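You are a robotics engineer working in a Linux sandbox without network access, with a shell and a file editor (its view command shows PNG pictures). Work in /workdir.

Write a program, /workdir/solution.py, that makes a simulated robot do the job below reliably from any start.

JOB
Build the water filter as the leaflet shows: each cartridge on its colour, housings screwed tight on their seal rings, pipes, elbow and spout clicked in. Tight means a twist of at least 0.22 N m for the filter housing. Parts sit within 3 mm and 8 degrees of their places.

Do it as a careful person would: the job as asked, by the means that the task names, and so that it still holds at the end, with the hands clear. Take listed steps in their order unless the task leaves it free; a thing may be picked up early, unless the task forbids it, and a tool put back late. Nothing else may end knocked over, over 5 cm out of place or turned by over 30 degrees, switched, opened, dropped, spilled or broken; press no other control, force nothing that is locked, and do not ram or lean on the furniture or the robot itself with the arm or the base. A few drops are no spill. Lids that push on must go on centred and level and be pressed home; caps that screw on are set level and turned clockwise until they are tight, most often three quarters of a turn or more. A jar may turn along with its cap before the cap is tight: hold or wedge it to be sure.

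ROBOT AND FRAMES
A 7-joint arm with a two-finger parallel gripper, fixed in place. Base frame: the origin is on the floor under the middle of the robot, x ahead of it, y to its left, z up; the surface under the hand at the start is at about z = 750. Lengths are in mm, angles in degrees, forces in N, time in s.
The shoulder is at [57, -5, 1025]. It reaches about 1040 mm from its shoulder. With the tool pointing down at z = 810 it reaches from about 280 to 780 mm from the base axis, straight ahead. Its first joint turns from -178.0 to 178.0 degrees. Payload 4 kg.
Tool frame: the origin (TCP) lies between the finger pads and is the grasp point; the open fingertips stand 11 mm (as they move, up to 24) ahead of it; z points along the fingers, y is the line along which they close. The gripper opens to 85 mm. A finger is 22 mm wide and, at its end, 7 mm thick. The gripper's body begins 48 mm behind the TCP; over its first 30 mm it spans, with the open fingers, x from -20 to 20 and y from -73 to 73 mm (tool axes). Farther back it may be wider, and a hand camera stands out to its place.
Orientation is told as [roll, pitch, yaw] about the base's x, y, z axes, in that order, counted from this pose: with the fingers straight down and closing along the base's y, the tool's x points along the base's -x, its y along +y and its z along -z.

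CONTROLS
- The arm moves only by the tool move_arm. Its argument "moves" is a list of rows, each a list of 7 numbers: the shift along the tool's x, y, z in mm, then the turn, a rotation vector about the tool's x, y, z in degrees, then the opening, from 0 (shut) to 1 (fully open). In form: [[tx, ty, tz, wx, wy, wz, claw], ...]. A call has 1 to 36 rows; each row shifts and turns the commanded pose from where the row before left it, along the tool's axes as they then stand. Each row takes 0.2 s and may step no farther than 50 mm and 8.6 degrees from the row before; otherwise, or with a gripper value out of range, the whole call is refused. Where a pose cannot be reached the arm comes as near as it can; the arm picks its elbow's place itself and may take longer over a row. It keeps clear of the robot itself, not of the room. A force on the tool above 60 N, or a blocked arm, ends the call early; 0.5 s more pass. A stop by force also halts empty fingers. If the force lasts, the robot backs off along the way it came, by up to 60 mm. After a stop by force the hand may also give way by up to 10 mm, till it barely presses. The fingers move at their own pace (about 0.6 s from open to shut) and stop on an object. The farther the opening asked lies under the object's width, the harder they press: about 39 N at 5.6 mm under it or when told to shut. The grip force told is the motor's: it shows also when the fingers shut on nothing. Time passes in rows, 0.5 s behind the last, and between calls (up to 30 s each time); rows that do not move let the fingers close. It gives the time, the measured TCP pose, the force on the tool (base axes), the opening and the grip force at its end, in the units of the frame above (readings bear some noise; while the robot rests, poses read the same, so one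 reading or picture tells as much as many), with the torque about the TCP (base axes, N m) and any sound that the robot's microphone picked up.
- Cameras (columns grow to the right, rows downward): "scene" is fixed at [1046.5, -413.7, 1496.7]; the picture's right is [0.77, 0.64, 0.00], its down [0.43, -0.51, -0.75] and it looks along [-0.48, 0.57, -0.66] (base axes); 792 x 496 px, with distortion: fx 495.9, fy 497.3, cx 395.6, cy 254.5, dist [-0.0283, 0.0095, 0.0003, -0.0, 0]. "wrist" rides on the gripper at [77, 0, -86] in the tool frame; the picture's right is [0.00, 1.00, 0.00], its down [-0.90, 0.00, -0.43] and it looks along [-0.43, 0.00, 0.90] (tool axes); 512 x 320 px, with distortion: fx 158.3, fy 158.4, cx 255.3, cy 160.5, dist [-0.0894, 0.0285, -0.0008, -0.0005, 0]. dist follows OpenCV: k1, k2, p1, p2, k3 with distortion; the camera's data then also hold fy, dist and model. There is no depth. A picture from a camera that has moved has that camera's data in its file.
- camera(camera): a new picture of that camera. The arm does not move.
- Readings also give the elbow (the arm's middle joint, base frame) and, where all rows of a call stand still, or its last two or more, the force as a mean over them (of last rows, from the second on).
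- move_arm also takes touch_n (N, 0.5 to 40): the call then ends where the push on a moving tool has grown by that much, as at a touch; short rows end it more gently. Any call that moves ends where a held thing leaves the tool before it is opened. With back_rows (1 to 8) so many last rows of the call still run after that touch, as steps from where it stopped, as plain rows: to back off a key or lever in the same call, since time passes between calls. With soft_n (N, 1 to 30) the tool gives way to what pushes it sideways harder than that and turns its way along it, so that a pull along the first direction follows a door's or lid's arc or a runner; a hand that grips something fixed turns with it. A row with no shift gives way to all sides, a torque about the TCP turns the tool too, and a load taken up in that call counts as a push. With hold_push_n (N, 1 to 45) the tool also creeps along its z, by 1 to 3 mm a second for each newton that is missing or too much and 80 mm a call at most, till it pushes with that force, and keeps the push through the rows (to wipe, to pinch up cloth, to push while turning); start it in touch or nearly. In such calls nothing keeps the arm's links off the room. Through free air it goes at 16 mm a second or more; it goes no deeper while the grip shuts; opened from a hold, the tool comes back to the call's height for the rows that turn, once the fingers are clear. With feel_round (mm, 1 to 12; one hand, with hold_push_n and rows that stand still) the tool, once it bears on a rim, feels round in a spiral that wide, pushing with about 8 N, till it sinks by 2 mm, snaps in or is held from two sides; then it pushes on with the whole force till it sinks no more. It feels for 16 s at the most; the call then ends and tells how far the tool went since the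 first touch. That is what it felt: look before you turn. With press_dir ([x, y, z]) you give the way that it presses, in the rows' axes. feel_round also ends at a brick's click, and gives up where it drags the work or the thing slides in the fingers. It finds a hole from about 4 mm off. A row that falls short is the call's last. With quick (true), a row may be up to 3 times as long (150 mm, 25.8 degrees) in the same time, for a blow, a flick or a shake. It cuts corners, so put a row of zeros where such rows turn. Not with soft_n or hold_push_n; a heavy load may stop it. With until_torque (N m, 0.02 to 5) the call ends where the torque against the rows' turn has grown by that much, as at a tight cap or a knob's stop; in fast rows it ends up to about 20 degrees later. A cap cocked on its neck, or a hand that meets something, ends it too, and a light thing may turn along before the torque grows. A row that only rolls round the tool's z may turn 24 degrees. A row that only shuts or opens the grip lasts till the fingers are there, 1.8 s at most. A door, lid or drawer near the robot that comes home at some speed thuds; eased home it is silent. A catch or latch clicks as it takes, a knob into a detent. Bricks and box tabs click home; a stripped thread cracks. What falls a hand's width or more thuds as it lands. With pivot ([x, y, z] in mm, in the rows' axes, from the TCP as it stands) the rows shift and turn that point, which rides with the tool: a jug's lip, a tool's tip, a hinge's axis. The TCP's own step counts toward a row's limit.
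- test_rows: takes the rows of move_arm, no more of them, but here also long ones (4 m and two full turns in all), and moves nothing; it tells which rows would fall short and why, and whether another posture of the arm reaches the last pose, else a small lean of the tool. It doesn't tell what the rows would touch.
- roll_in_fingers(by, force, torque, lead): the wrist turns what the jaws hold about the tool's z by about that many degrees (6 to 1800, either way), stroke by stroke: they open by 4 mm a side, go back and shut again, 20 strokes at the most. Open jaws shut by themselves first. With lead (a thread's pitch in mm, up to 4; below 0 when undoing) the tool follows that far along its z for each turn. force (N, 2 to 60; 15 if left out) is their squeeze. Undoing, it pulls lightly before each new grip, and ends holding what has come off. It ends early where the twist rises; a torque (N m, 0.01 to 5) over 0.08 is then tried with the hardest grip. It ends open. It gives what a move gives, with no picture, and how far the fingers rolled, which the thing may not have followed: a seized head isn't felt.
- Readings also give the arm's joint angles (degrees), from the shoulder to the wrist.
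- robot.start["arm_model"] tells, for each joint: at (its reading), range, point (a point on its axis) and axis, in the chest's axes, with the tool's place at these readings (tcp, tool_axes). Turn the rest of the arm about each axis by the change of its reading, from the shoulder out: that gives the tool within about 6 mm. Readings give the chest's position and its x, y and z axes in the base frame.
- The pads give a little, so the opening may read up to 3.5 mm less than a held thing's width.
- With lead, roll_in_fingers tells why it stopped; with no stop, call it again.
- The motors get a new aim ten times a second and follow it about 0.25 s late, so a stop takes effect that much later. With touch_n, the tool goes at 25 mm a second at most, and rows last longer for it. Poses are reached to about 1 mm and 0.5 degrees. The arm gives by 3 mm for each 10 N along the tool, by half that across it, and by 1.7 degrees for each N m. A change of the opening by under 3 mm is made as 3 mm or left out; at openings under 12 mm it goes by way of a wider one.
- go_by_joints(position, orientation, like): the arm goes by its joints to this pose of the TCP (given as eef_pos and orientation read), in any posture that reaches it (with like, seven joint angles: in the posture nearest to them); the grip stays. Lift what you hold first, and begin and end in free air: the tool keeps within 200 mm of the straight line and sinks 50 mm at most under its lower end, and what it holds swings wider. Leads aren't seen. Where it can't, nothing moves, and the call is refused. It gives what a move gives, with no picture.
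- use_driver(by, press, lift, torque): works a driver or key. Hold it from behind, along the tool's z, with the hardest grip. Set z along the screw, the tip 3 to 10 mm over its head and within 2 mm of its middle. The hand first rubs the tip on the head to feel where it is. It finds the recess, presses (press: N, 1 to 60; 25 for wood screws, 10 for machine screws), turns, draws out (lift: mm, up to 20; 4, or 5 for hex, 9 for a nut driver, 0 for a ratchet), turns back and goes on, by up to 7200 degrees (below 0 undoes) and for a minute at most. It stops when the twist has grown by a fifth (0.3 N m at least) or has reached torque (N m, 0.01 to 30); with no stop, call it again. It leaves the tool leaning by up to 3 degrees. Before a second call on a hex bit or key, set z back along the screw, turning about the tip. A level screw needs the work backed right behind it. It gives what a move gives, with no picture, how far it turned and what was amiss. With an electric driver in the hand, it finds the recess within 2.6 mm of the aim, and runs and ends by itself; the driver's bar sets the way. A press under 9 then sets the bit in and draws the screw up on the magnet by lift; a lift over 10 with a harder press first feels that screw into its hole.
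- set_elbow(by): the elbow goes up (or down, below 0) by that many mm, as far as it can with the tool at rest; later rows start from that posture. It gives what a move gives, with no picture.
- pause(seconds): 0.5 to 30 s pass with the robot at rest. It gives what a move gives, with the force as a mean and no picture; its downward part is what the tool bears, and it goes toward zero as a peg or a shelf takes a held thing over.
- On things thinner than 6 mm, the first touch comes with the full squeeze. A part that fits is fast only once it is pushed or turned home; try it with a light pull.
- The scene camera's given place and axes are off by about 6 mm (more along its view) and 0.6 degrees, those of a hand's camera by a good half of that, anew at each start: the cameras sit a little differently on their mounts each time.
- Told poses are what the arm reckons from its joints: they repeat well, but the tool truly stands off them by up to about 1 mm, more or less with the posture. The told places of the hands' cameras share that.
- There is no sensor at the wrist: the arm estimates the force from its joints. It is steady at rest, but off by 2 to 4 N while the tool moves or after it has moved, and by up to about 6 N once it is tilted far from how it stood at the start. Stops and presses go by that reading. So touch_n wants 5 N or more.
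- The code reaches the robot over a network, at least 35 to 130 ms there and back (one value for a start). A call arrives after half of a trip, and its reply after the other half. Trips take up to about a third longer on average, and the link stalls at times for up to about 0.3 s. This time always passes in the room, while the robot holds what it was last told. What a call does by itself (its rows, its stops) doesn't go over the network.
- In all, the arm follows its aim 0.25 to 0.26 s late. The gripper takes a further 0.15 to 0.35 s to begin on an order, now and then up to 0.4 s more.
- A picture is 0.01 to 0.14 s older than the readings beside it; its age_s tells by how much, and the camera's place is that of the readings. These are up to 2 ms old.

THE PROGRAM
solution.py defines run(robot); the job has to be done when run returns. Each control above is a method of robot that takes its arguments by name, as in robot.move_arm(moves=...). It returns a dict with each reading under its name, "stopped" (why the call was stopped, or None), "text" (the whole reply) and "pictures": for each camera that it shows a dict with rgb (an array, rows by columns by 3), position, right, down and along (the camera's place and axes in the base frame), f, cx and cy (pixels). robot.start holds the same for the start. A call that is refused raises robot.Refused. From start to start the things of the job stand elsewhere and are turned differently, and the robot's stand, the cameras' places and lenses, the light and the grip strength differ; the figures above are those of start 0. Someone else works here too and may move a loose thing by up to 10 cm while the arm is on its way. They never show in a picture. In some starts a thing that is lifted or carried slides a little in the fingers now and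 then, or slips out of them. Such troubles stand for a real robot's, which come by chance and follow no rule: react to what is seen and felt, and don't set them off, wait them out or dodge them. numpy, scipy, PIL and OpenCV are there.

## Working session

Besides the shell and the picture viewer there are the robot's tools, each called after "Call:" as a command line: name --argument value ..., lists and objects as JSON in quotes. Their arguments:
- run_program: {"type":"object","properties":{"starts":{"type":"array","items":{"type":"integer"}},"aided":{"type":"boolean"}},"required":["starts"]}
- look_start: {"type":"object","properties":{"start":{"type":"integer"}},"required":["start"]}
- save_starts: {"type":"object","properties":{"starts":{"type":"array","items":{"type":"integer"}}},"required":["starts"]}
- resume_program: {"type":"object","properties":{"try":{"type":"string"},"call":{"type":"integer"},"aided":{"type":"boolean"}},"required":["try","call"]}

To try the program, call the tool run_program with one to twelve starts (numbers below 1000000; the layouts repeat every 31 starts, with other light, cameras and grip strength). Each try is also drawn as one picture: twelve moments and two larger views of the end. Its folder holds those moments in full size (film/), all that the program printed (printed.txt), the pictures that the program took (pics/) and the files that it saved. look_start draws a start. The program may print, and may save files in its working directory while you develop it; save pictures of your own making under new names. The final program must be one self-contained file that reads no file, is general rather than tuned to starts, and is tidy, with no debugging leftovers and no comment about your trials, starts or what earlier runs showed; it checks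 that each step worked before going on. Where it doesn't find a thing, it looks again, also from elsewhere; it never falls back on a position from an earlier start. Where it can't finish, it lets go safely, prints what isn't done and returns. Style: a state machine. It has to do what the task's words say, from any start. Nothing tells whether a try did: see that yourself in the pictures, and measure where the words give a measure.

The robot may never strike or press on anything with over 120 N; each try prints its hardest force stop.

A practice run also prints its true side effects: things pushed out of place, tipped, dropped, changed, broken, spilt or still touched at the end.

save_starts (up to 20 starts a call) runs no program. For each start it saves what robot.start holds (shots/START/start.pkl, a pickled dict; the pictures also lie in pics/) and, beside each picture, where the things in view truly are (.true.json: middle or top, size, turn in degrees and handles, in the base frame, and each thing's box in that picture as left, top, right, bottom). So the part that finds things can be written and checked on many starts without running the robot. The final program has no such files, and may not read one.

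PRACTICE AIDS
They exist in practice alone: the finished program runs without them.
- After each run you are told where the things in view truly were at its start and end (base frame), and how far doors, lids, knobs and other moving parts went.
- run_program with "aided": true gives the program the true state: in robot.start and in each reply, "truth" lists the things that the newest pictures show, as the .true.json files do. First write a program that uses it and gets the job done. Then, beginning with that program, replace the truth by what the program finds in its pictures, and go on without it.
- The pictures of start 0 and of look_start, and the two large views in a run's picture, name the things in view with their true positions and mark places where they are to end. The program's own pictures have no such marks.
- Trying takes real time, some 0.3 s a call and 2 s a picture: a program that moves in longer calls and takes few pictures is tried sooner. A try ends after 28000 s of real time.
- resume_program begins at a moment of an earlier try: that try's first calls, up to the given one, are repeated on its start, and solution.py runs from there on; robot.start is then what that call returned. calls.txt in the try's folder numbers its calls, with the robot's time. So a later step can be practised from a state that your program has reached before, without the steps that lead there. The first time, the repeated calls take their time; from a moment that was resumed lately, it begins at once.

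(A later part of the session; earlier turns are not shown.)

```bash
cd /workdir; cat src/f_arm.py src/j_move.py
```

```text
# ---------------------------------------------------------------------------------------------- the arm

POINTING_DOWN = np.diag([-1.0, 1.0, -1.0])
ROWS_PER_CALL = 36
SWIVELS = np.array([0, 15, -15, 30, -30, 45, -45, 60, -60])


class Trouble(Exception):
    """A step did not go as planned; the state machine decides what to do next."""


def spin(axis, angles):
    """Rotation matrices about one coordinate axis."""
    angles = np.radians(np.atleast_1d(angles))
    i, j = (axis + 1) % 3, (axis + 2) % 3
    out = np.zeros((len(angles), 3, 3))
    out[:, axis, axis] = 1
    out[:, i, i] = out[:, j, j] = np.cos(angles)
    out[:, j, i], out[:, i, j] = np.sin(angles), -np.sin(angles)
    return out


class Kinematics:
    """The arm as a ball-jointed shoulder, an elbow and a ball-jointed wrist; good to about 2 degrees."""

    def __init__(self, start):
        model = start['arm_model']
        points = np.array(model['point'])
        self.shoulder = np.array(start['chest position']) + [*points[0, :2], points[1, 2]]
        self.upper, self.fore, self.hand = np.linalg.norm(np.diff([*points[1::2], model['tcp']], axis=0), axis=1)
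        self.low, self.high = np.array(model['range']).T
        self.span = self.upper + self.fore - 8

    def stretch(self, T):
        """How far the wrist is from the shoulder."""
        return np.linalg.norm(T[..., :3, 3] - self.hand * T[..., :3, 2] - self.shoulder, axis=-1)

    def within_reach(self, T):
        """The pose, drawn in level toward the robot as far as the arm's length and its wrist's range demand."""
        wrist = T[:3, 3] - self.hand * T[:3, 2] - self.shoulder
        allowed = np.sqrt(max((self.span - 5) ** 2 - wrist[2] ** 2, 0))
        inward = -heading(bearing(wrist))
        drawn = [shift((max(0.0, np.hypot(*wrist[:2]) - allowed) + more) * inward) @ T for more in range(0, 180, 30)]
        return next((each for each in drawn if self.postures(each)[1].any()), drawn[0])

    def postures(self, T):
        """Joint angles for a pose, one row for each swivel of the elbow; and which rows are within range."""
        distance = self.stretch(T)
        if not 250 < distance < self.span:
            return np.zeros((len(SWIVELS), 7)), np.zeros(len(SWIVELS), bool)
        wrist = T[:3, 3] - self.hand * T[:3, 2] - self.shoulder
        line = wrist / distance
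        up = unit(Z - line * line[2])
        along = (self.upper ** 2 - self.fore ** 2 + distance ** 2) / (2 * distance)
        swivel = np.radians(SWIVELS)[:, None]
        elbow = along * line + np.sqrt(self.upper ** 2 - along ** 2) * (np.cos(swivel) * up + np.sin(swivel) * np.cross(line, up))
        frame, joints = np.tile(np.eye(3), (len(SWIVELS), 1, 1)), []
        for link, sense in ((elbow / self.upper, 1), ((wrist - elbow) / self.fore, -1), (T[:3, 2] + 0 * elbow, -1)):
            local = np.einsum('nji,nj->ni', frame, link)
            swing, bend = np.degrees(np.arctan2(local[:, 1], local[:, 0])), np.degrees(np.arccos(np.clip(local[:, 2], -1, 1)))
            joints += [sense * swing, bend]
            frame = frame @ spin(2, swing) @ spin(1, bend)
        local = T[:3, 0] @ frame
        joints = np.c_[np.transpose(joints), wrap(180 - np.degrees(np.arctan2(local[:, 1], local[:, 0])))]
        margin = np.array([10, 4, 25, 4, 25, 4, 15])
        return joints, ((joints > self.low + margin) & (joints < self.high - margin)).all(1) & (joints[:, 5] > 15)

    def solve(self, *poses):
        """Joint angles for poses that follow each other without the wrist turning over; None if there are none."""
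        solved = [self.postures(T) for T in poses]
        joints, good = np.array([s[0] for s in solved]), np.array([s[1] for s in solved]).all(0)
        good &= (np.abs(np.diff(joints, axis=0)) < 120).all((0, 2))
        return joints[:, good.argmax()] if good.any() else None

    def forward(self, joints):
        """The tool's poses for rows of joint angles."""
        q = np.atleast_2d(joints).T
        upper = spin(2, q[0]) @ spin(1, q[1])
        fore = upper @ spin(2, -q[2]) @ spin(1, q[3])
        out = np.tile(np.eye(4), (q.shape[1], 1, 1))
        out[:, :3, :3] = fore @ spin(2, -q[4]) @ spin(1, q[5]) @ spin(2, 180 - q[6])
        out[:, :3, 3] = self.shoulder + self.upper * upper[..., 2] + self.fore * fore[..., 2] + self.hand * out[:, :3, 2]
        return out


def straight(start, end, step=40.0, angle=7.5):
    """Evenly spaced poses after `start` up to `end`."""
    change = untwist(inverse(start) @ end)
    count = int(max(1, np.ceil(np.linalg.norm(change[:3]) / step), np.ceil(np.linalg.norm(change[3:]) / angle)))
    return [start @ twist(change * k / count) for k in range(1, count + 1)]


def pointing(position, azimuth, lean=0.0):
    """The tool pointing down with its camera toward a bearing, and with its fingers leaning that way."""
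    return shift(position) @ turn(Z, azimuth + 180) @ pose(POINTING_DOWN) @ turn(Y, lean)


def raised(T, height):
    return shift(0, 0, height) @ T


def backed(T, distance):
    return T @ shift(0, 0, -distance)


class Arm:
    """Moves the tool through poses and keeps the latest readings.

    `tool` is the measured pose and `aim` the commanded one. At rest in free air the aim is set to the measured pose,
    so that the next move makes up for the arm's standing error.
    """

    GIVE, BEND = 0.12, 0.2  # mm for each newton: to yield to a force from the side; that the arm bends outward under a push

    def __init__(self, robot):
        self.robot = robot
        self.kinematics = Kinematics(robot.start)
        self.sounds, self.opening, self.borne = '', FULL_WIDTH, 0.0
        self.read(robot.start)

    def read(self, reply, aim=None):
        rotation = Rotation.from_euler('xyz', reply['orientation'], degrees=True).as_matrix()
        self.tool = pose(rotation @ POINTING_DOWN, reply['eef_pos'])
        self.joints = np.array(reply['joint angles'], float)
        self.force = np.array(reply.get('mean force', reply['wrist_force']), float)
        self.torque = np.array(reply['wrist_torque'], float)
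        self.width, self.stopped = reply['grip_width'], reply['stopped']
        self.aim = self.tool if aim is None or self.stopped else aim
        self.sounds += str(reply.get('heard', ''))

    def follow(self, poses, rest=0, **options):
        """Pass through the poses and stand still for some rows; tells whether the tool got there unhindered."""
        angle = 25.0 if options.get('quick') else 8.4
        poses = [T for a, b in zip([self.aim, *poses], poses) for T in straight(a, b, 48, angle)] + poses[-1:] * rest
        while poses:
            chunk, poses = poses[:ROWS_PER_CALL], poses[ROWS_PER_CALL:]
            rows = [[*untwist(inverse(a) @ b).tolist(), self.opening / FULL_WIDTH] for a, b in zip([self.aim, *chunk], chunk)]
            self.read(self.robot.move_arm(moves=rows, **options), chunk[-1])
            miss = untwist(inverse(chunk[-1]) @ self.tool)
            if self.stopped or np.linalg.norm(miss[:3]) > 10 or np.linalg.norm(miss[3:]) > 4:
                self.aim = self.aim if np.linalg.norm(self.force) > 10 else self.tool
                return False
        return True

    def move(self, target, step=40.0, rest=0, **options):
        arrived = self.follow(straight(self.aim, target, step), rest, **options)
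        brushed = self.opening > 0 and 'left the tool' in (self.stopped or '')
        return self.follow(straight(self.aim, target, step), rest, **options) if brushed else arrived

    def rise(self, height, **options):
        return self.move(raised(self.aim, height), **options)

    def set_opening(self, width):
        self.opening = float(np.clip(width, 0, FULL_WIDTH))
        self.follow([self.aim])

    def settle(self):
        """Come to rest in free air; returns the force that is read there."""
        self.read(self.robot.pause(seconds=0.5))
        self.borne = 0.0
        return self.force

    def step_under(self, load, height, push):
        """Step up or down, yield to the load's sideways part, and make up for the arm's bending under a push."""
        aside = self.GIVE * load * [1, 1, 0] * (abs(load[2]) > 2.5) + self.BEND * (self.borne - push) * heading(bearing(self.tool[:3, 3]))
        self.borne = push
        self.move(shift(aside + height * Z) @ self.aim, 4, rest=2)

    def unload(self, free):
        """Yield until the tool hardly presses or pulls."""
        for _ in range(4):
            load = self.force - free
            if abs(load[2]) < 3:
                return
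            self.step_under(load, 0.5 * (load[2] - 1), 0.0)

    def sink(self, goal, free, firmest, until):
        """Go down in short steps until the tool is so far above the goal or pushes that hard."""
        heard = len(self.sounds)
        for _ in range(24):
            load = self.force - free
            if self.tool[2, 3] - goal[2, 3] < until or load[2] > firmest or 'snap' in self.sounds[heard:]:
                break
            self.step_under(load, -3, load[2] + 2 if load[2] > 2.5 else 0.0)
        return self.tool[2, 3] - goal[2, 3] < until

    def rock(self, pivot, radius):
        """Circle round and twist a little, to ease what the tool holds into an opening."""
        circle = [about(pivot, shift(radius * heading(angle)) @ turn(Z, 1.5 * heading(2 * angle)[1])) for angle in range(0, 721, 60)]
        self.follow([T @ self.aim for T in circle] + [self.aim], rest=2)

    def go_by_joints(self, target, joints):
        angles = Rotation.from_matrix(target[:3, :3] @ POINTING_DOWN).as_euler('xyz', degrees=True)
        try:
            self.read(self.robot.go_by_joints(position=target[:3, 3].tolist(), orientation=angles.tolist(), like=joints.tolist()))
        except self.robot.Refused:
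            return False
        return not self.stopped


class Eye:
    """The hand camera, with the correction of its mount."""

    def __init__(self, arm):
        self.arm = arm
        self.whites = []
        self.told_mount = inverse(arm.tool) @ View(arm.robot.start['pictures']['wrist'], self.whites).told
        self.correction = np.eye(4)

    @property
    def mount(self):
        return self.told_mount @ self.correction

    def look(self):
        self.arm.settle()
        view = View(self.arm.robot.camera(camera='wrist')['pictures']['wrist'], self.whites)
        view.width = self.arm.width
        self.place(view)
        return view

    def place(self, view):
        view.pose, view.tool = view.told @ self.correction, view.told @ inverse(self.told_mount)
        mask_hand(view, view.tool, view.width)

    def calibrate(self, views, base):
        """Find the mount's correction and the base's pose together, from views of the base from several sides."""
        slack = np.r_[20, 20, 0.1, 0.05, 0.05, 5, 5, 5, 8, 0.6, 0.6, 0.6, np.tile([0.3] * 3 + [0.04] * 3, len(views))]
        state = np.zeros(len(slack))

        def cameras(state):
            return [view.told @ twist(state[6:12]) @ twist(own) for view, own in zip(views, state[12:].reshape(-1, 6))]

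        for reach in (9, 7, 5, 4, 3, 2, 2):
            for view, camera in zip(views, cameras(state)):
                view.pose = camera
            found = [find_edges(view, BASE, base @ twist(state), reach) for view in views]

            def errors(state):
                return np.concatenate([softened(edge_errors(edges, base @ twist(state), camera), reach / 4) * np.sqrt(edges.weights) * 2
                                       for edges, camera in zip(found, cameras(state))] + [state / slack])

            state = least_squares(errors, state, max_nfev=5, x_scale=slack).x
        self.correction = twist(state[6:12])
        for view in views:
            self.place(view)
        return base @ twist(state)


# ---------------------------------------------------------------------------------------------- moving about


class Mover:
    """Takes the hand, and the part that it holds, from place to place and looks at things."""

    def __init__(self, arm, eye, scene):
        self.arm, self.eye, self.scene = arm, eye, scene
        self.carried = self.load = None

    def room(self):
        return Room(self.scene, self.arm.kinematics, self.carried)

    def holds(self):
        return self.load is not None and self.arm.width > max(2.5, self.load.width - 6)

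    def require(self, arrived):
        if self.load and not self.holds():
            raise Trouble(f'the {self.carried.kind.name} slipped out of the fingers')
        if not arrived:
            raise Trouble(f'a move ended early: {self.arm.stopped or "out of reach"}')

    def travel(self, target):
        """Rise, swing over at the travelling height and come down to the target."""
        arm, room = self.arm, self.room()
        step = 25.0 if self.load else 40.0
        high, end = (room.overhead(T, arm.width, self.load) for T in (arm.tool, target))
        solved = arm.kinematics.solve(end)
        if solved is None:
            raise Trouble('the place is out of reach')
        if np.linalg.norm(high[:3, 3] - arm.tool[:3, 3]) > 3:
            self.require(arm.move(high, step) or np.linalg.norm(arm.force) < 15)
        count = int(max(np.abs(solved[0] - arm.joints).max() / 6.5, np.linalg.norm(end[:3, 3] - arm.tool[:3, 3]) / step)) + 1
        shares = np.linspace(0, 1, count + 1)[:, None]
        path = arm.kinematics.forward(arm.joints + shares * (solved[0] - arm.joints))
        offset = untwist(inverse(path[0]) @ arm.tool)
        path = [room.overhead(T @ twist(offset * (1 - share)), arm.width, self.load) for T, share in zip(path[1:-1], shares[1:])]
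        if not arm.follow(path + [end]):
            self.require(np.linalg.norm(arm.force) < 15)
            self.require(arm.move(room.overhead(raised(arm.tool, 50), arm.width, self.load), step) or np.linalg.norm(arm.force) < 15)
            self.require(arm.go_by_joints(room.overhead(raised(end, 50), arm.width, self.load), solved[0]))
            self.require(arm.move(end, step))
        if end[2, 3] > target[2, 3] + 0.5:
            self.require(arm.move(target, 15, touch_n=15))
        self.require(True)

    def viewpoint(self, point, height, aside=0.0, azimuth=0.0, leans=(0, 15, 30, 45)):
        """A tool pose whose camera looks down on a point, from a little to its side; as near to that as the arm can."""
        kinematics, radial, room = self.arm.kinematics, bearing(point), self.room()
        for outward, share in product((0, 60, 120), (1, 0.75, 0.5, 0)):
            facing, tools = radial + share * azimuth, []
            for lean in leans:
                tool = pointing((0, 0, 0), facing, lean)
                camera = point + height * (Z - np.tan(np.radians(lean - 8)) * heading(facing))
                camera += aside * heading(radial + 90) + outward * heading(radial)
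                tools.append(shift(camera - (tool @ self.eye.mount)[:3, 3]) @ tool)
            for tool in sorted(tools, key=lambda T: max(kinematics.stretch(T), kinematics.span - 10)):
                tool = room.overhead(tool, self.arm.width, self.load)
                if kinematics.solve(tool) is not None:
                    return tool
        raise Trouble('the place cannot be looked at')

    def look_at(self, point, height=240.0, **options):
        self.travel(self.viewpoint(point, height, **options))
        return self.eye.look()

    def close_on(self, thing, grasp, tool):
        """Come at a part along the fingers and close them on it."""
        arm = self.arm
        self.require(arm.move(backed(tool, 14)) and arm.move(tool, 7, rest=1, touch_n=9))
        arm.set_opening(0)
        arm.follow([arm.aim], rest=1)
        if not -4.5 < arm.width - grasp.width < 4:
            closed = arm.width
            arm.set_opening(grasp.opening)
            raise Trouble(f'the fingers closed to {closed:.0f} mm, not on the {thing.kind.name}')
        held = inverse(arm.tool) @ thing.pose
        self.carried, self.load = thing, Load(thing.kind.shape, shift(0, -(held @ grasp.pose)[1, 3], 0) @ held, arm.width)

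    def lift(self, height):
        """Lift the part straight up; tells whether it came free, and stops pulling if it holds fast."""
        arm, free = self.arm, self.arm.force
        stuck = not arm.rise(height, step=5, touch_n=11) and arm.force[2] < free[2] - 5
        self.require(True)
        if stuck:
            arm.unload(free)
        return not stuck

    def let_go(self):
        """Open the fingers as far as there is room, and draw them back."""
        arm, room, thing = self.arm, self.room(), self.carried
        skin = apply(self.load.pose, self.load.shape.skin)
        way = [arm.tool, *straight(arm.tool, backed(arm.tool, STAND_OFF), 15)]

        def clear(width):
            own = min(box_distance(finger_boxes(width), skin + [0, 0, back]).min() for back in range(0, int(STAND_OFF), 6))
            return min(own - 2, *(room.hand_gap(T, width) for T in way), 3.0)

        thing.pose = arm.tool @ self.load.pose
        self.carried = self.load = None
        arm.set_opening(max((min(arm.width + play, FULL_WIDTH) for play in (20, 15, 10)), key=clear))
        self.require(arm.move(backed(arm.tool, STAND_OFF), 12))
```

```bash
cd /workdir; cat src/h_scene.py src/c_parts.py
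```

```text
# ---------------------------------------------------------------------------------------------- the scene

SURE, LIKELY, DOUBTFUL = 0.62, 0.48, 0.35  # shares of a part's edges that must be found in the pictures


@dataclass(eq=False)
class Thing:
    kind: Kind
    pose: np.ndarray
    mounted: bool = False

    @property
    def middle(self):
        return apply(self.pose, self.kind.shape.middle)

    @property
    def skin(self):
        return apply(self.pose, self.kind.shape.skin)

    @property
    def pieces(self):
        return [apply(self.pose, piece) for piece in self.kind.shape.pieces]


def on_tray(T):
    """The level pose on the tray's floor that is nearest to T."""
    return shift(*T[:2, 3], TRAY_Z) @ turn(Z, bearing(T[:3, 0]))


def base_pattern():
    ports = np.array([(*port.start[:2], TRAY_Z + SOCKET_TOP - 4) for port in PORTS if port.colour == BLUE])
    return [Marks(outline(*BASE_HALF - 9, TRAY_Z + DECK, 35), WHITE, True),
            Marks(outline(*BASE_HALF + 12, TRAY_Z + DECK, 35), WHITE, False),
            Marks(ports, WHITE, False), Marks(ports * [1, -1.25, 1], WHITE, True)]


def tray_pattern():
    return [Marks(outline(*TRAY_HALF - inset, TRAY_Z, 45), SLATE, inset > 0) for inset in (-12, -5, 9)]


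def leaflet_pattern():
    def border(inset):
        xs, zs = np.linspace(-1, 1, 15) * (LEAFLET_HALF - inset), np.linspace(30, 150, 6)
        points = np.vstack([lattice(xs, [0], [inset]), lattice(xs[[0, -1]], [0], zs)])
        return apply(shift(0, 0, TABLE_Z) @ LEAFLET_LEAN, points)

    return [Marks(border(8), WHITE, True), Marks(border(-8), WHITE, False)]


class Scene:
    """Where everything is, as far as it has been seen."""

    def __init__(self):
        self.base = self.tray = self.leaflet = None
        self.things = []
        self.ground = np.zeros((0, 3))  # places where the tray or the table has been seen

    def loose(self, kind):
        return [thing for thing in self.things if thing.kind is kind and not thing.mounted]

    def missing(self, kind):
        return kind.count - sum(thing.kind is kind for thing in self.things)

    def fixtures(self):
        """Convex pieces of everything but the parts and the tray."""
        pieces = [] if self.base is None else [apply(self.base, piece) for piece in BASE.pieces]
        if self.leaflet is not None:
            pieces += [apply(self.leaflet, LEAFLET), apply(self.leaflet, LEAFLET_STAND)]
        return pieces

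    def obstacles(self, *without):
        pieces = self.fixtures() + [thing.skin for thing in self.things if thing not in without]
        return np.vstack(pieces + ([] if self.tray is None else [apply(self.tray, TRAY.skin)]) + [np.zeros((0, 3))])

    def floor(self, points):
        """The height of the tray or the table under points."""
        if self.tray is None:
            return np.full(np.shape(points)[:-1], TRAY_Z)
        inside = (np.abs(apply(inverse(self.tray), points)[..., :2]) < TRAY_HALF + 3).all(-1)
        return np.where(inside, TRAY_Z, TABLE_Z)

    def over_base(self, point, margin=0.0):
        return (np.abs(apply(inverse(self.base), point)[:2]) < BASE_HALF + margin).all()

    def unhidden(self, views, point, *without):
        """The views less what other parts in front of a point, the base's ports and the spout's holder hide."""
        def in_front(thing, view):
            eye = view.pose[:3, 3]
            return np.linalg.norm(thing.skin - eye, axis=1).min() < np.linalg.norm(point - eye)

        others = [thing for thing in self.things if thing not in without]
        screens = [(BASE, self.base)] if self.over_base(point, 30) else []
        screens += [(TRAY, self.tray)] if np.linalg.norm(apply(inverse(self.tray), point)[:2] - HOLDER) < 40 else []
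        return [view.without([piece for thing in others if in_front(thing, view) for piece in thing.pieces], screens) for view in views]

    def locate_base(self, views, centre, half):
        """Search for the base; returns how well it fits."""
        guesses = Evidence(views, centre, half, 5.0).search(base_pattern(), range(0, 360, 5), 2, apart=60)
        poses = [shift(0, 0, TRAY_Z) @ guess.pose @ flip for guess in guesses for flip in turns(2)]
        fits = [fit_pose(BASE, guess, views, [12, 12, 0.5, 0.1, 0.1, 4]) for guess in poses]
        return max(fits, key=lambda fit: fit.support)

    def locate_surroundings(self, views):
        evidence = Evidence(views, self.base[:3, 3], 560, 4.0)
        rough = evidence.search(tray_pattern(), range(0, 180, 3))[0].pose
        guess = Evidence(views, rough[:3, 3], 440, 2.0).search(tray_pattern(), bearing(rough[:3, 0]) + np.arange(-2, 2.1, 0.5))[0]
        self.tray = shift(0, 0, TRAY_Z) @ guess.pose
        if self.tray[:2, 1] @ self.tray[:2, 3] < 0:
            self.tray = self.tray @ turn(Z, 180)
        clear = [view.without([apply(self.base, BASE.skin)]) for view in views]
        guess = Evidence(clear, self.tray[:3, 3], 680, 4.0).search(leaflet_pattern(), bearing(self.tray[:3, 0]) + np.arange(-40, 41, 2))[0]
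        self.leaflet = shift(0, 0, TABLE_Z) @ guess.pose if guess.score > 0.25 else None

    def neck_colours(self, views):
        """The kinds of cartridge in the order of the necks, by the colours of the necks' floors."""
        def match(kind, at):
            points = apply(self.base @ shift(*at, DECK), [12 * heading(angle) for angle in range(0, 360, 30)])[None]
            shown = [(view.sample(view.match[kind.shape.colour[0]], view.project(points)), view.shows(view.project(points))) for view in views]
            return sum((value * seen).sum() for value, seen in shown)

        return max(permutations(CARTRIDGES), key=lambda kinds: sum(match(kind, at) for kind, at in zip(kinds, NECKS)))

    def map_ground(self, views):
        """Note the places on and beside the tray where there is a surface to put things on."""
        places = apply(self.tray, lattice(np.arange(-500, 501, 20), np.arange(-130, 251, 20), [0]))
        evidence = Evidence(views, self.tray[:3, 3], 640, 5.0)
        seen = cv2.blur(evidence.layer(GROUND, round(TRAY_Z / evidence.LEVEL)), (19, 19))
        i, j = np.rint((places[:, :2] - evidence.corner) / evidence.step).astype(int).T
        places[:, 2] = self.floor(places)
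        self.ground = places[(places[:, 2] == TRAY_Z) | (seen[i, j] > 0.75)]

    def move_base(self, new):
        for thing in self.things:
            if thing.mounted:
                thing.pose = new @ inverse(self.base) @ thing.pose
        self.base = new

    def refit_base(self, views, hidden=()):
        """Fit the base anew, looking past the parts on and round it."""
        hidden = list(hidden) + [piece for thing in self.things for piece in thing.pieces if piece[:, 2].max() > TRAY_Z + DECK]
        return fit_pose(BASE, on_tray(self.base), [view.without(hidden) for view in views], [1.5, 1.5, 0.4, 0.15, 0.15, 0.6])

    def refit(self, thing, views, slack=(3, 3, 2, 6, 6, 6), reaches=FAR, same=None, frame=None):
        views = self.unhidden(best_views(views, thing.skin[::7], 4), thing.middle, thing, same)
        if not views:
            return Fit(thing.pose, 0.0, 0.0, 0)
        return fit_pose(thing.kind.shape, thing.pose, views, slack, reaches, frame)

    def measure(self, thing, views, square=True):
        """Fit a loose part anew; if it rests on a known surface, that sets its height."""
        fit = self.refit(thing, views)
        shape, T = thing.kind.shape, thing.kind.squared(fit.pose) if square else fit.pose
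        fit = fit._replace(pose=T)
        for rest in thing.kind.rests:
            up = T[:3, :3] @ rest.orientation[2, :3]
            if angle_between(up, Z) < (5 if thing.kind is SPOUTS else 3.5):
                T = about(apply(T, shape.middle), aligning(up, Z)) @ T
        skin = apply(T, shape.skin)
        height = (skin[:, 2] - self.floor(skin)).min()
        excess = min((height - level for level in ((0, RAIL_TOP) if thing.kind is RINGS else (0,))), key=abs)
        if abs(excess) < (2.5 if thing.kind is SPOUTS else 4):
            resting_fit = self.refit(Thing(thing.kind, raised(T, -excess)), views, (3, 3, 0.1, 0.2, 0.2, 4), (3, 2, 2), thing)
            if resting_fit.support > fit.support - 0.12:
                return resting_fit._replace(support=max(fit.support, resting_fit.support))
        return fit

    def plausible(self, thing):
        """A part neither floats nor passes through another."""
        skin = thing.skin
        height = (skin[:, 2] - self.floor(skin)).min()
        others = np.vstack([apply(self.base, BASE.skin)] + [other.skin for other in self.things if other is not thing])
        others = others[np.linalg.norm(others - thing.middle, axis=1) < thing.kind.shape.reach + 10]
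        gap = thing.kind.shape.distance(apply(inverse(thing.pose), others)).min() if len(others) else np.inf
        return height > -6 and gap > -4 and (height < 14 or gap < 5)

    def search(self, kind, views, centre, half, on_deck=False, slant=0):
        """Fits of a kind of part, lying flat or at a slant, at the places where its colours show."""
        floor, around = (TRAY_Z + DECK, WHITE) if on_deck else (TRAY_Z - 1, GROUND)
        known = [piece for thing in self.things for piece in thing.pieces] + ([] if on_deck else self.fixtures())
        evidence = Evidence([view.without(known) for view in views], centre, half, unseen={around: 0.5})
        guesses = []
        for rest in kind.rests:
            for axis in (0, 90, 180, 270) if slant and rest.period > 1 else (0,):
                orientation = turn(heading(axis), slant) @ rest.orientation
                placed = resting(kind.shape, orientation, floor + (RAIL_TOP if kind is RINGS and not slant else 0))
                yaws = np.arange(0, 360 if slant else rest.period, 10 if kind.shape.reach > 60 else 15)
                found = evidence.search(pattern_of(kind.shape, placed, around), yaws, self.missing(kind) + 4)
                guesses += [guess._replace(pose=guess.pose @ placed) for guess in found
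                            if guess.score > 0.08 and np.hypot(*guess.pose[:2, 3]) < 1080]
        guesses = sorted(guesses, key=lambda guess: -guess.score)[:20]
        return [self.refit(Thing(kind, guess.pose), views, (4, 4, 4, 10, 10, 8)) for guess in guesses]

    def adopt(self, kind, fits, least):
        """Take the best of the fits for the parts of the kind that are missing."""
        for fit in sorted(fits, key=lambda each: -each.proof):
            thing = Thing(kind, fit.pose)
            twice = any(np.linalg.norm(thing.middle - other.middle) < 8 for other in self.loose(kind))
            if fit.proof > least and fit.sought > 35 and self.missing(kind) and not twice and self.plausible(thing):
                self.things.append(thing)

    def search_holder(self, views):
        """Add the spout if it stands in its holder, where it mirrors the ground and is hard to see."""
        poses = [self.tray @ shift(*HOLDER, 0) @ turn(Z, yaw) for yaw in range(0, 360, 20)]
        fit = max((self.refit(Thing(SPOUTS, T), views, (1.5, 1.5, 0.2, 1.5, 1.5, 10), frame=T) for T in poses), key=lambda each: each.support)
        if fit.support > 0.27 and fit.sought > 70:
            self.things.append(Thing(SPOUTS, fit.pose))

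    def find_missing(self, views, centre, half, kinds=KINDS, slants=(0, 12, 24, 40, 60), least=LIKELY):
        """Search on the tray and the table and then on the base: for parts that lie flat, then for those that lean."""
        fits = {kind: [] for kind in kinds}
        for slant, on_deck, kind in product(slants, (False, True), kinds):
            if self.missing(kind):
                fits[kind] += self.search(kind, views, *((self.base[:3, 3], 180) if on_deck else (centre, half)), on_deck, slant)
                self.adopt(kind, fits[kind], LIKELY)
            if kind is SPOUTS and self.missing(kind) and not slant and not on_deck:
                self.search_holder(views)
        for kind in kinds:
            self.adopt(kind, fits[kind], least)


# ---------------------------------------------------------------------------------------------- the kit

TABLE_Z, TRAY_Z = 749.7, 754.7

# The base's frame lies under its middle, with x from IN to OUT and the sockets on the -y side.
DECK, SOCKET_TOP, NECK_TOP = 36.0, 50.0, 53.0
BASE_HALF = np.array([155.0, 64.0])
PIPE_SEATS, INLET, OUTLET = ((-42.5, -42), (42.5, -42)), (-132, -42), (132, -42)
NECKS = ((-85, 22), (0, 22), (85, 22))
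STEM, STEM_RADIUS = 11.7, 4.2

PORTS = ([post(DECK, SOCKET_TOP, 8.6, BLUE, 4.6, (x + dx, y)) for x, y in PIPE_SEATS for dx in (-20, 20)]
         + [post(DECK, SOCKET_TOP, 8.5, GREY, 4.9, at) for at in (INLET, OUTLET)]
         + [post(DECK, NECK_TOP, 23.5, WHITE, 20.1, at) for at in NECKS])
BASE = Shape(PORTS + [post(DECK, DECK + 0.1, port.bore, SHADE, at=port.start[:2]) for port in PORTS], backdrop=WHITE,
             blocks=[np.vstack([lattice(np.linspace(-155, 155, 45), np.linspace(-64, 64, 19), [DECK])]
                               + [outline(*BASE_HALF, z, 7) for z in (0, 9, 18, 27)])])

# The tray's frame lies on its floor, with the rails for the rings on the -y side.
TRAY_HALF, RAIL_TOP, HOLDER = np.array([370.0, 160.0]), 9.4, (315, 125)
TRAY = Shape([post(0, 11, 8.5, SLATE, 4.8, at) for at in ((-245, 115), (-205, 115), (-245, 45), (-205, 45), (-305, 95))]
             + [post(0, 36, 13.5, SLATE, 10.5, HOLDER)]
             + [Rod((x - 31, y, 7), (x + 31, y, 7), 2, SLATE) for x in (-95, 0, 95) for y in (-104, -72)]
             + [Rod((-368, y, 4), (368, y, 4), 3, SLATE) for y in (-158, 158)]
             + [Rod((x, -158, 4), (x, 158, 4), 3, SLATE) for x in (-368, 368)])

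# The leaflet's frame lies on the table under the middle of its lower edge; it leans back toward +y.
LEAFLET_HALF, LEAFLET_LENGTH, LEAFLET_LEAN = 210.0, 297.0, turn(X, -27)
LEAFLET = apply(LEAFLET_LEAN, lattice(np.linspace(-LEAFLET_HALF, LEAFLET_HALF, 43), [0], np.linspace(0, LEAFLET_LENGTH, 31)))
LEAFLET_STAND = lattice(np.linspace(-214, 214, 23), np.linspace(8, 190, 10), [3])

# Each part's frame lies at its lowest point, with z up as it is mounted.
PIPE = Shape([rod for x in (-20, 20) for rod in (post(0, STEM, STEM_RADIUS, PALE, at=(x, 0)),
                                                post(STEM, 34, 7.9, PALE, at=(x, 0)), post(34, 37, 6.6, PALE, at=(x, 0)))]
             + [Rod((-13, 0, 29.2), (13, 0, 29.2), 6.2, BLUE)])
ELBOW = Shape([post(0, STEM, STEM_RADIUS, GREY), post(STEM, 34, 7.9, GREY), post(34, 37, 6.6, GREY),
               Rod((0, 0, 29), (-25.5, 0, 29), 7, GREY), Rod((-25.5, 0, 29), (-29, 0, 29), 7.9, RED)])
HOOK = [(0, -y, z) for y, z in ((0, 120), (5, 132), (17, 139), (39, 139), (47.5, 133.5), (50.5, 125), (50.5, 111))]
SPOUT = Shape([post(0, 12, STEM_RADIUS, CHROME), post(12, 30, 9.4, CHROME), post(30, 39, 8.4, CHROME), post(39, 42, 6.8, CHROME),
               post(42, 120, 4.8, CHROME)] + [Rod(start, end, 4.8, CHROME) for start, end in zip(HOOK, HOOK[1:])])
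RING = Shape([post(0.4, 4.6, 29, RED, 24.3)])
SEDIMENT, CARBON = (Shape([post(0, 100, 19.2, colour, 4.6)]) for colour in (PALE, BLACK))
MINERAL = Shape([post(low, high, 19.2, colour, 4.6) for low, high, colour in ((8, 91, GREEN), (99, 100, GREEN), (0, 8, CLEAR), (91, 99, CLEAR))])
HOUSING = Shape([post(0, 8, 27.6, BLUE, 24.5), post(8, 99.5, 26.8, CLEAR, 24.5), post(99.5, 103.5, 27.4, BLUE),
                 post(103.5, 127, 16.9, BLUE)])
```

```bash
cd /workdir; cp -r src src_ctx8; cat dev/t2.py; cat dev/t8.py; cat dev/vf.py; cat dev/v2.py; cat dev/hooks.py
```

```text
exec(open('/workdir/dev/survey.py').read().split("if __name")[0])
import os
def load(s):
    if isinstance(s,str):
        d=pickle.load(open(s,'rb')); sc=Scene(); sc.base,sc.tray,sc.leaflet,sc.ground=d['base'],d['tray'],d['leaflet'],d['ground']; sc.things=[Thing(KINDS[k],T,m) for k,T,m in d['things']]
        return sc
    if not os.path.exists(f'dev/sc{s}.pkl'):
        d=pickle.load(open(f'dev/scene{s}.pkl','rb')); sc=Scene(); sc.base,sc.tray,sc.leaflet=d['base'],d['tray'],d['leaflet']; sc.things=[Thing(KINDS[k],T) for k,T in d['things']]
        V,B=survey(s); sc.map_ground(V[1:])
        for t in sc.things: t.pose=sc.measure(t,V[1:]).pose
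        pickle.dump(dict(base=sc.base,tray=sc.tray,leaflet=sc.leaflet,ground=sc.ground,things=[(KINDS.index(t.kind),t.pose,t.mounted) for t in sc.things]),open(f'dev/sc{s}.pkl','wb'))
    return load(f'dev/sc{s}.pkl')
def simulate(sc,kin,name,only=None):
    P=Planner(sc,kin); o=name+' '; t0=time.time()
    steps=[(PIPES,a,PLUGGED) for a in PIPE_SEATS]+[(ELBOWS,INLET,PLUGGED)]+[(RINGS,a,SLIPPED_ON) for a in NECKS]+[(k,a,LOWERED_IN) for k,a in zip(CARTRIDGES,NECKS)]+[(HOUSINGS,a,SCREWED_ON) for a in NECKS]+[(SPOUTS,OUTLET,PLUGGED)]
    for kind,at,S in steps:
        goal=Place(sc.base@shift(*at,S.release),S.rise,True); home=sc.base@shift(*at,S.home)
        th=min(sc.loose(kind),key=P.ease)
        for n in range(7):
            if only and kind not in only: break
            t1=time.time(); tr=P.plan(th,goal); dt=time.time()-t1
            if not np.isfinite(tr.cost): o+=kind.name[:3]+':NONE '; break
            a=tr.thing.pose@tr.twin@tr.grasp.pose; b=tr.place.pose@tr.grasp.pose
            o+='%s%s(%.1f w%d %d>%d%s) '%(tr.thing.kind.name[:3],'' if tr.place.seat else '-park',tr.cost,tr.grasp.width,angle_between(a[:3,2],-Z),angle_between(b[:3,2],-Z),' t%d'%dt if dt>8 else '') if tr.cost>2.5 or not tr.place.seat or n else ''
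            tr.thing.pose=tr.place.pose
            if not tr.place.seat: tr.thing.pose=tr.thing.kind.lying(tr.thing.pose,sc.floor(tr.thing.middle)); continue
            for k in range(5):
                yaw=untwist(inverse(home)@th.pose)[5]
                if not kind.swivels or abs(yaw)<3: break
                try: t1=time.time(); _,g,tools=P.swivel(th,-yaw); o+='t%d:'%(time.time()-t1)
                except Trouble: o+='NOSWIVEL '; break
                th.pose=tools[-1]@inverse(g.pose); o+='sw%d(w%d l%d) '%(yaw,g.width,angle_between(tools[0][:3,2],-Z))
            break
        if kind.pushes:
            try: P.push(th,home,kind.twins)
            except Trouble: o+='NOPUSH:%s '%kind.name
        th.mounted=True; th.pose=home
    print(o,'t%.0f'%(time.time()-t0),flush=True)
if __name__=='__main__':
  for s in [int(a) for a in sys.argv[1:]] or LAY:
    simulate(load(s),Kinematics(pickle.load(open(f'shots/{s}/start.pkl','rb'))),'L%d'%s)
# offline: can a part that was dropped at a random place be taken?  t8.py seed n [kinds]
exec(open('/workdir/dev/lv.py').read().split("if __name__")[0])
rng=np.random.default_rng(int(sys.argv[1])); N=int(sys.argv[2]); ks=[int(k) for k in sys.argv[3:]] or range(13)
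ALL=lambda order:[(PIPES,a,PLUGGED) for a in PIPE_SEATS]+[(ELBOWS,INLET,PLUGGED)]+[(RINGS,a,SLIPPED_ON) for a in NECKS]+[(k,a,LOWERED_IN) for k,a in zip(order,NECKS)]+[(HOUSINGS,a,SCREWED_ON) for a in NECKS]+[(SPOUTS,OUTLET,PLUGGED)]
bad=[]
for it in range(N):
    run=rng.choice(['017_start109','017_start115','017_start119','015_start37','015_start53','016_start39','016_start32']); k=rng.choice(ks)
    sc,kin,_,d=lscene(run,'step0'); steps=ALL(CARTRIDGES)
    for kind,at,S in steps[:k]:
        th=sc.loose(kind)[0]; th.mounted=True; th.pose=sc.base@shift(*at,S.home)
    kind,at,S=steps[k]; th=sc.loose(kind)[rng.integers(len(sc.loose(kind)))]; goal=Place(sc.base@shift(*at,S.release),S.rise,True); a=th.middle.copy(); room=Room(sc,kin,th)
    for _ in range(200):
        p=a+(goal.pose[:3,3]-a)*rng.uniform()+rng.normal(0,70 if kind.round and kind is not RINGS else 35,3); rest=kind.rests[-1] if kind.round else kind.rests[1] if kind is PIPES else kind.rests[rng.integers(2)]
        deck=sc.over_base(p,-15); fl=TRAY_Z+DECK if deck else float(sc.floor(p))
        th.pose=shift(*p[:2],0)@resting(kind.shape,turn(Z,rng.uniform(0,360))@rest.orientation,fl+0.3)
        if room.part_gap(kind.shape,th.pose)>0 and (th.skin[:,2]-sc.floor(th.skin)).min()>0 and apply(inverse(sc.tray),p)[1]>-190 and apply(inverse(sc.leaflet),p)[1]<-10: break
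    P=Planner(sc,kin); t0=time.time(); o=''; T0=th.pose; where=apply(inverse(sc.base),th.middle)[:2].round().tolist(); r=np.hypot(*p[:2])
    snap=[(t.pose,t.mounted) for t in sc.things]
    for n in range(6):
        tr=P.plan(th,goal)
        if tr is NO_TRANSFER: o+='NONE'; break
        o+='%s%s ' %(tr.thing.kind.name[:2],'!' if tr.place.seat else '')
        if tr.place.seat: break
        tr.thing.pose=tr.thing.kind.lying(tr.place.pose,sc.floor(apply(tr.place.pose,tr.thing.kind.shape.middle)))
    if '!' not in o or n>2: print(run[4:],k,kind.name[:7],where,'deck'*int(deck),'r%d yaw%d'%(r,wrap(bearing(T0[:3,2])-bearing(sc.base[:3,0]))),o,'t%.0f'%(time.time()-t0),flush=True)
    if '!' not in o: bad.append((run,k,snap,sc.things.index(th)))
print('failed',len(bad),'of',N); pickle.dump(bad,open('/tmp/bad%s.pkl'%sys.argv[1],'wb'))
# focused tests, chosen by START//3100: 1 spout only, 2 cartridge drops, 3 housing drops, 4 plug drops, 5 rings only, 6 ring drops
MODE=START//3100; RNG=np.random.default_rng(START)
_fk=Builder.find_kit
def fk(s):
    r=_fk(s)
    keep={1:[12],2:[6,7,8],3:[9,10],4:[0,1,2,12],5:[3,4,5],6:[3,4,5]}.get(MODE)
    if keep:
        if MODE==1:
            ph=[apply(s.seat_pose(st,st.seating.home),st.kind.shape.skin) for st in s.steps[:3]+s.steps[9:12]]; fx=Scene.fixtures
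            s.scene.fixtures=lambda:fx(s.scene)+ph
        s.steps=[s.steps[k] for k in keep]; G['n_steps']=len(keep)
    return r
Builder.find_kit=fk
if MODE: G['hook']=lambda s:not s.steps or G['t']>1500
_tr=Mover.travel
def tr(s,target):
    b=G['B']; key=len(b.done)
    if MODE in(2,3,4,6) and s.load and G['state']=='carry' and key not in G.setdefault('dropped',set()):
        G['dropped'].add(key); share=RNG.choice([0,0.3,0.6,1.0]); room=s.room(); log('DROP',share)
        if share==1: _tr(s,target)
        else:
            s.arm.move(room.overhead(s.arm.tool,s.arm.width,s.load),25)
            if share: _tr(s,room.overhead(shift(share*(target-s.arm.tool)[:3,3]*[1,1,0])@s.arm.tool,s.arm.width,s.load))
        s.arm.set_opening(s.arm.width+12); s.arm.move(raised(s.arm.tool,25)); s.arm.set_opening(0); s.require(True)
    return _tr(s,target)
Mover.travel=tr
MOST_TROUBLES=4
def give_up(s):
    print('SKIP',s.step.kind.name if s.steps else '')
    return State.END
Builder.give_up=give_up
wrap_(Builder,'tighten',lambda s,r:log(' tight',r))
def hook(s):
    if G['t']>3000: return True
G['hook']=hook


# ======== development hooks (not part of the final program)
import pickle,time,builtins,os,traceback,functools
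np.set_printoptions(precision=1,suppress=True,linewidth=220)
LOG=open('log.txt','w'); os.makedirs('v',exist_ok=True); G={'n':0,'t':0,'B':None,'tr':[],'t0':time.time()}
START=int(os.getcwd().split('start')[-1].split('_')[0])
def log(*a): builtins.print('%d|%.0f'%(G.get('calls',0),G['t']),*a,file=LOG,flush=True)
def print(*a):
    log('PRINT',*a); G['tr'].append(('%d:'%len(G['B'].done))+' '.join(map(str,a))[:90])
def f1(v): return '['+' '.join('%.1f'%x for x in v)+']'
def dump_scene(name):
    b=G['B']; sc=b.scene
    pickle.dump(dict(base=sc.base,tray=sc.tray,leaflet=sc.leaflet,ground=sc.ground,things=[(KINDS.index(t.kind),t.pose,t.mounted) for t in sc.things],part=sc.things.index(b.part) if b.part in sc.things else None,done=[sc.things.index(t) for _,t in b.done],
        order=[KINDS.index(s.kind) for s in b.steps or []],white=np.median(b.eye.whites,axis=0),correction=b.eye.correction,told_mount=b.eye.told_mount,kin=b.arm.kinematics.__dict__),open(f'v/{name}.pkl','wb'))
class Spy:
    def __init__(s,r): s._r=r
    def __getattr__(s,n):
        f=getattr(s._r,n)
        if n in('start','Refused'): return f
        def g(**k):
            r=f(**k); G['calls']=G.get('calls',0)+1
            if n!='camera':
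                G['t']=r['t']; o={a:b for a,b in k.items() if a not in('moves','position','orientation','like','press_dir','seconds')}
                log('   .',n[:4],len(k.get('moves',[])),o or '','p',f1(r['eef_pos']),'F',f1(r.get('mean force',r['wrist_force'])),'Mz %.2f w %.1f'%(r['wrist_torque'][2],r['grip_width']),r['stopped'] or '',r.get('heard',''),
                    [l for l in r['text'].split('\n') if 'fe' in l or 'short' in l] if 'feel_round' in k or 'short' in r['text'] else '')
            return r
        return g
def wrap_(cls,name,after):
    f=getattr(cls,name)
    @functools.wraps(f)
    def g(s,*a,**k):
        r=f(s,*a,**k); after(s,r,*a,**k); return r
    setattr(cls,name,g)
def saved(s,v):
    G['n']+=1; v.n=G['n']; d={k:getattr(v,k) for k in('told','pose','tool','width','rgb','focus','centre','lens','white')}; b=G['B']
    d['state']=G.get('state'); d['base']=b.scene.base; d['things']=[(KINDS.index(t.kind),t.pose) for t in b.scene.things]; d['part']=b.scene.things.index(b.part) if b.part in b.scene.things else None
    if b.mover.load: d['load']=(KINDS.index(b.mover.carried.kind),b.grip)
    pickle.dump(d,open('v/%d.pkl'%v.n,'wb')); log('  view',v.n)
wrap_(Eye,'look',saved)
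wrap_(Eye,'calibrate',lambda s,r,*a:log(' cal',untwist(s.correction)))
wrap_(Scene,'measure',lambda s,r,t,*a,**k:(t is G['B'].part or r.support<.55 or k) and log(' measure',t.kind.name,'%.2f/%d'%(r.support,r.sought),'moved',f1(apply(r.pose,t.kind.shape.middle)-t.middle),'at',f1(apply(r.pose,t.kind.shape.middle)),'up',np.round(r.pose[2,:3],2).tolist()))
wrap_(Scene,'refit_base',lambda s,r,*a,**k:log(' base %.2f/%d'%(r.support,r.sought),np.round(untwist(inverse(s.base)@r.pose),2).tolist()))
wrap_(Scene,'search',lambda s,r,k,*a,**kw:log(' search',k.name,a[3:],['%.2f'%f.proof+f1(apply(f.pose,k.shape.middle)) for f in sorted(r,key=lambda f:-f.proof)[:4]]))
wrap_(Builder,'seen_at_seat',lambda s,r,*a:log(' atseat %.2f/%d'%(r.support,r.sought),f1(s.offset(a[0],r.pose))))
_refit=Scene.refit
def refit(s,t,views,slack=(3,3,2,6,6,6),*a,**k):
    r=_refit(s,t,views,slack,*a,**k)
    if slack[0]==0.7: log(' near %.2f/%d'%(r.support,r.sought),f1(apply(r.pose,t.kind.shape.middle)-t.middle))
    return r
Scene.refit=refit
_fp=fit_pose
def fit_pose(shape,guess,views,slack,*a,**k):
    r=_fp(shape,guess,views,slack,*a,**k)
    if slack is HELD or slack is HELD_SHINY or slack is SLID or slack is FALLEN: G.setdefault('fits',[]).append((r.support,r.sought))
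    return r
_ex=Builder.examine_load
def ex(s,*a):
    g=s.grip; G['fits']=[]; v=_ex(s,*a); P=shift(0,0,fingertip(s.arm.width)-6); F=G['fits']
    log(' inhand %.2f/%d'%F[0],'loose %.2f'%max(F[1:14])[0] if F[1:] else '','again %.2f %.2f'%(F[14][0],F[15][0]) if F[14:] else '','SLID' if g is not s.grip else '',f1(untwist(inverse(P)@s.mover.load.pose@inverse(g)@P))); return v
Builder.examine_load=ex
def planned(s,tr,*a):
    dump_scene('plan%d'%G['n'])
    if tr.thing is None: return log(' plan NONE')
    A=tr.thing.pose@tr.twin@tr.grasp.pose; B=tr.place.pose@tr.grasp.pose
    log(' plan',tr.thing.kind.name,'seat yaw %d'%wrap(bearing(tr.place.pose[:3,0])-bearing(s.scene.base[:3,0])) if tr.place.seat else 'park','cost %.1f w%d gc%.1f lean %d>%d'%(tr.cost,tr.grasp.width,tr.grasp.cost,angle_between(A[:3,2],-Z),angle_between(B[:3,2],-Z)),'r %d>%d'%(np.hypot(*A[:2,3]),np.hypot(*B[:2,3])))
wrap_(Planner,'plan',planned)
for st in State:
    if hasattr(Builder,st.name.lower()):
        def mk(n,f):
            def g(s):
                G['state']=n; log(n.upper(),len(s.done),s.step.kind.name if s.steps else '','real %d'%(time.time()-G['t0']))
                if n=='next_step':
                    dump_scene('step%d'%len(s.done))
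                    if 'hook' in G and G['hook'](s): return State.END
                return f(s)
            return g
        setattr(Builder,st.name.lower(),mk(st.name.lower(),getattr(Builder,st.name.lower())))
def run(robot):
    b=G['B']=Builder(Spy(robot))
    try: b.run()
    except Exception: log(traceback.format_exc()); builtins.print(traceback.format_exc()[-600:])
    builtins.print('done %d t=%d real=%d'%(len(b.done),G['t'],time.time()-G['t0']),' | '.join(G['tr']))
```

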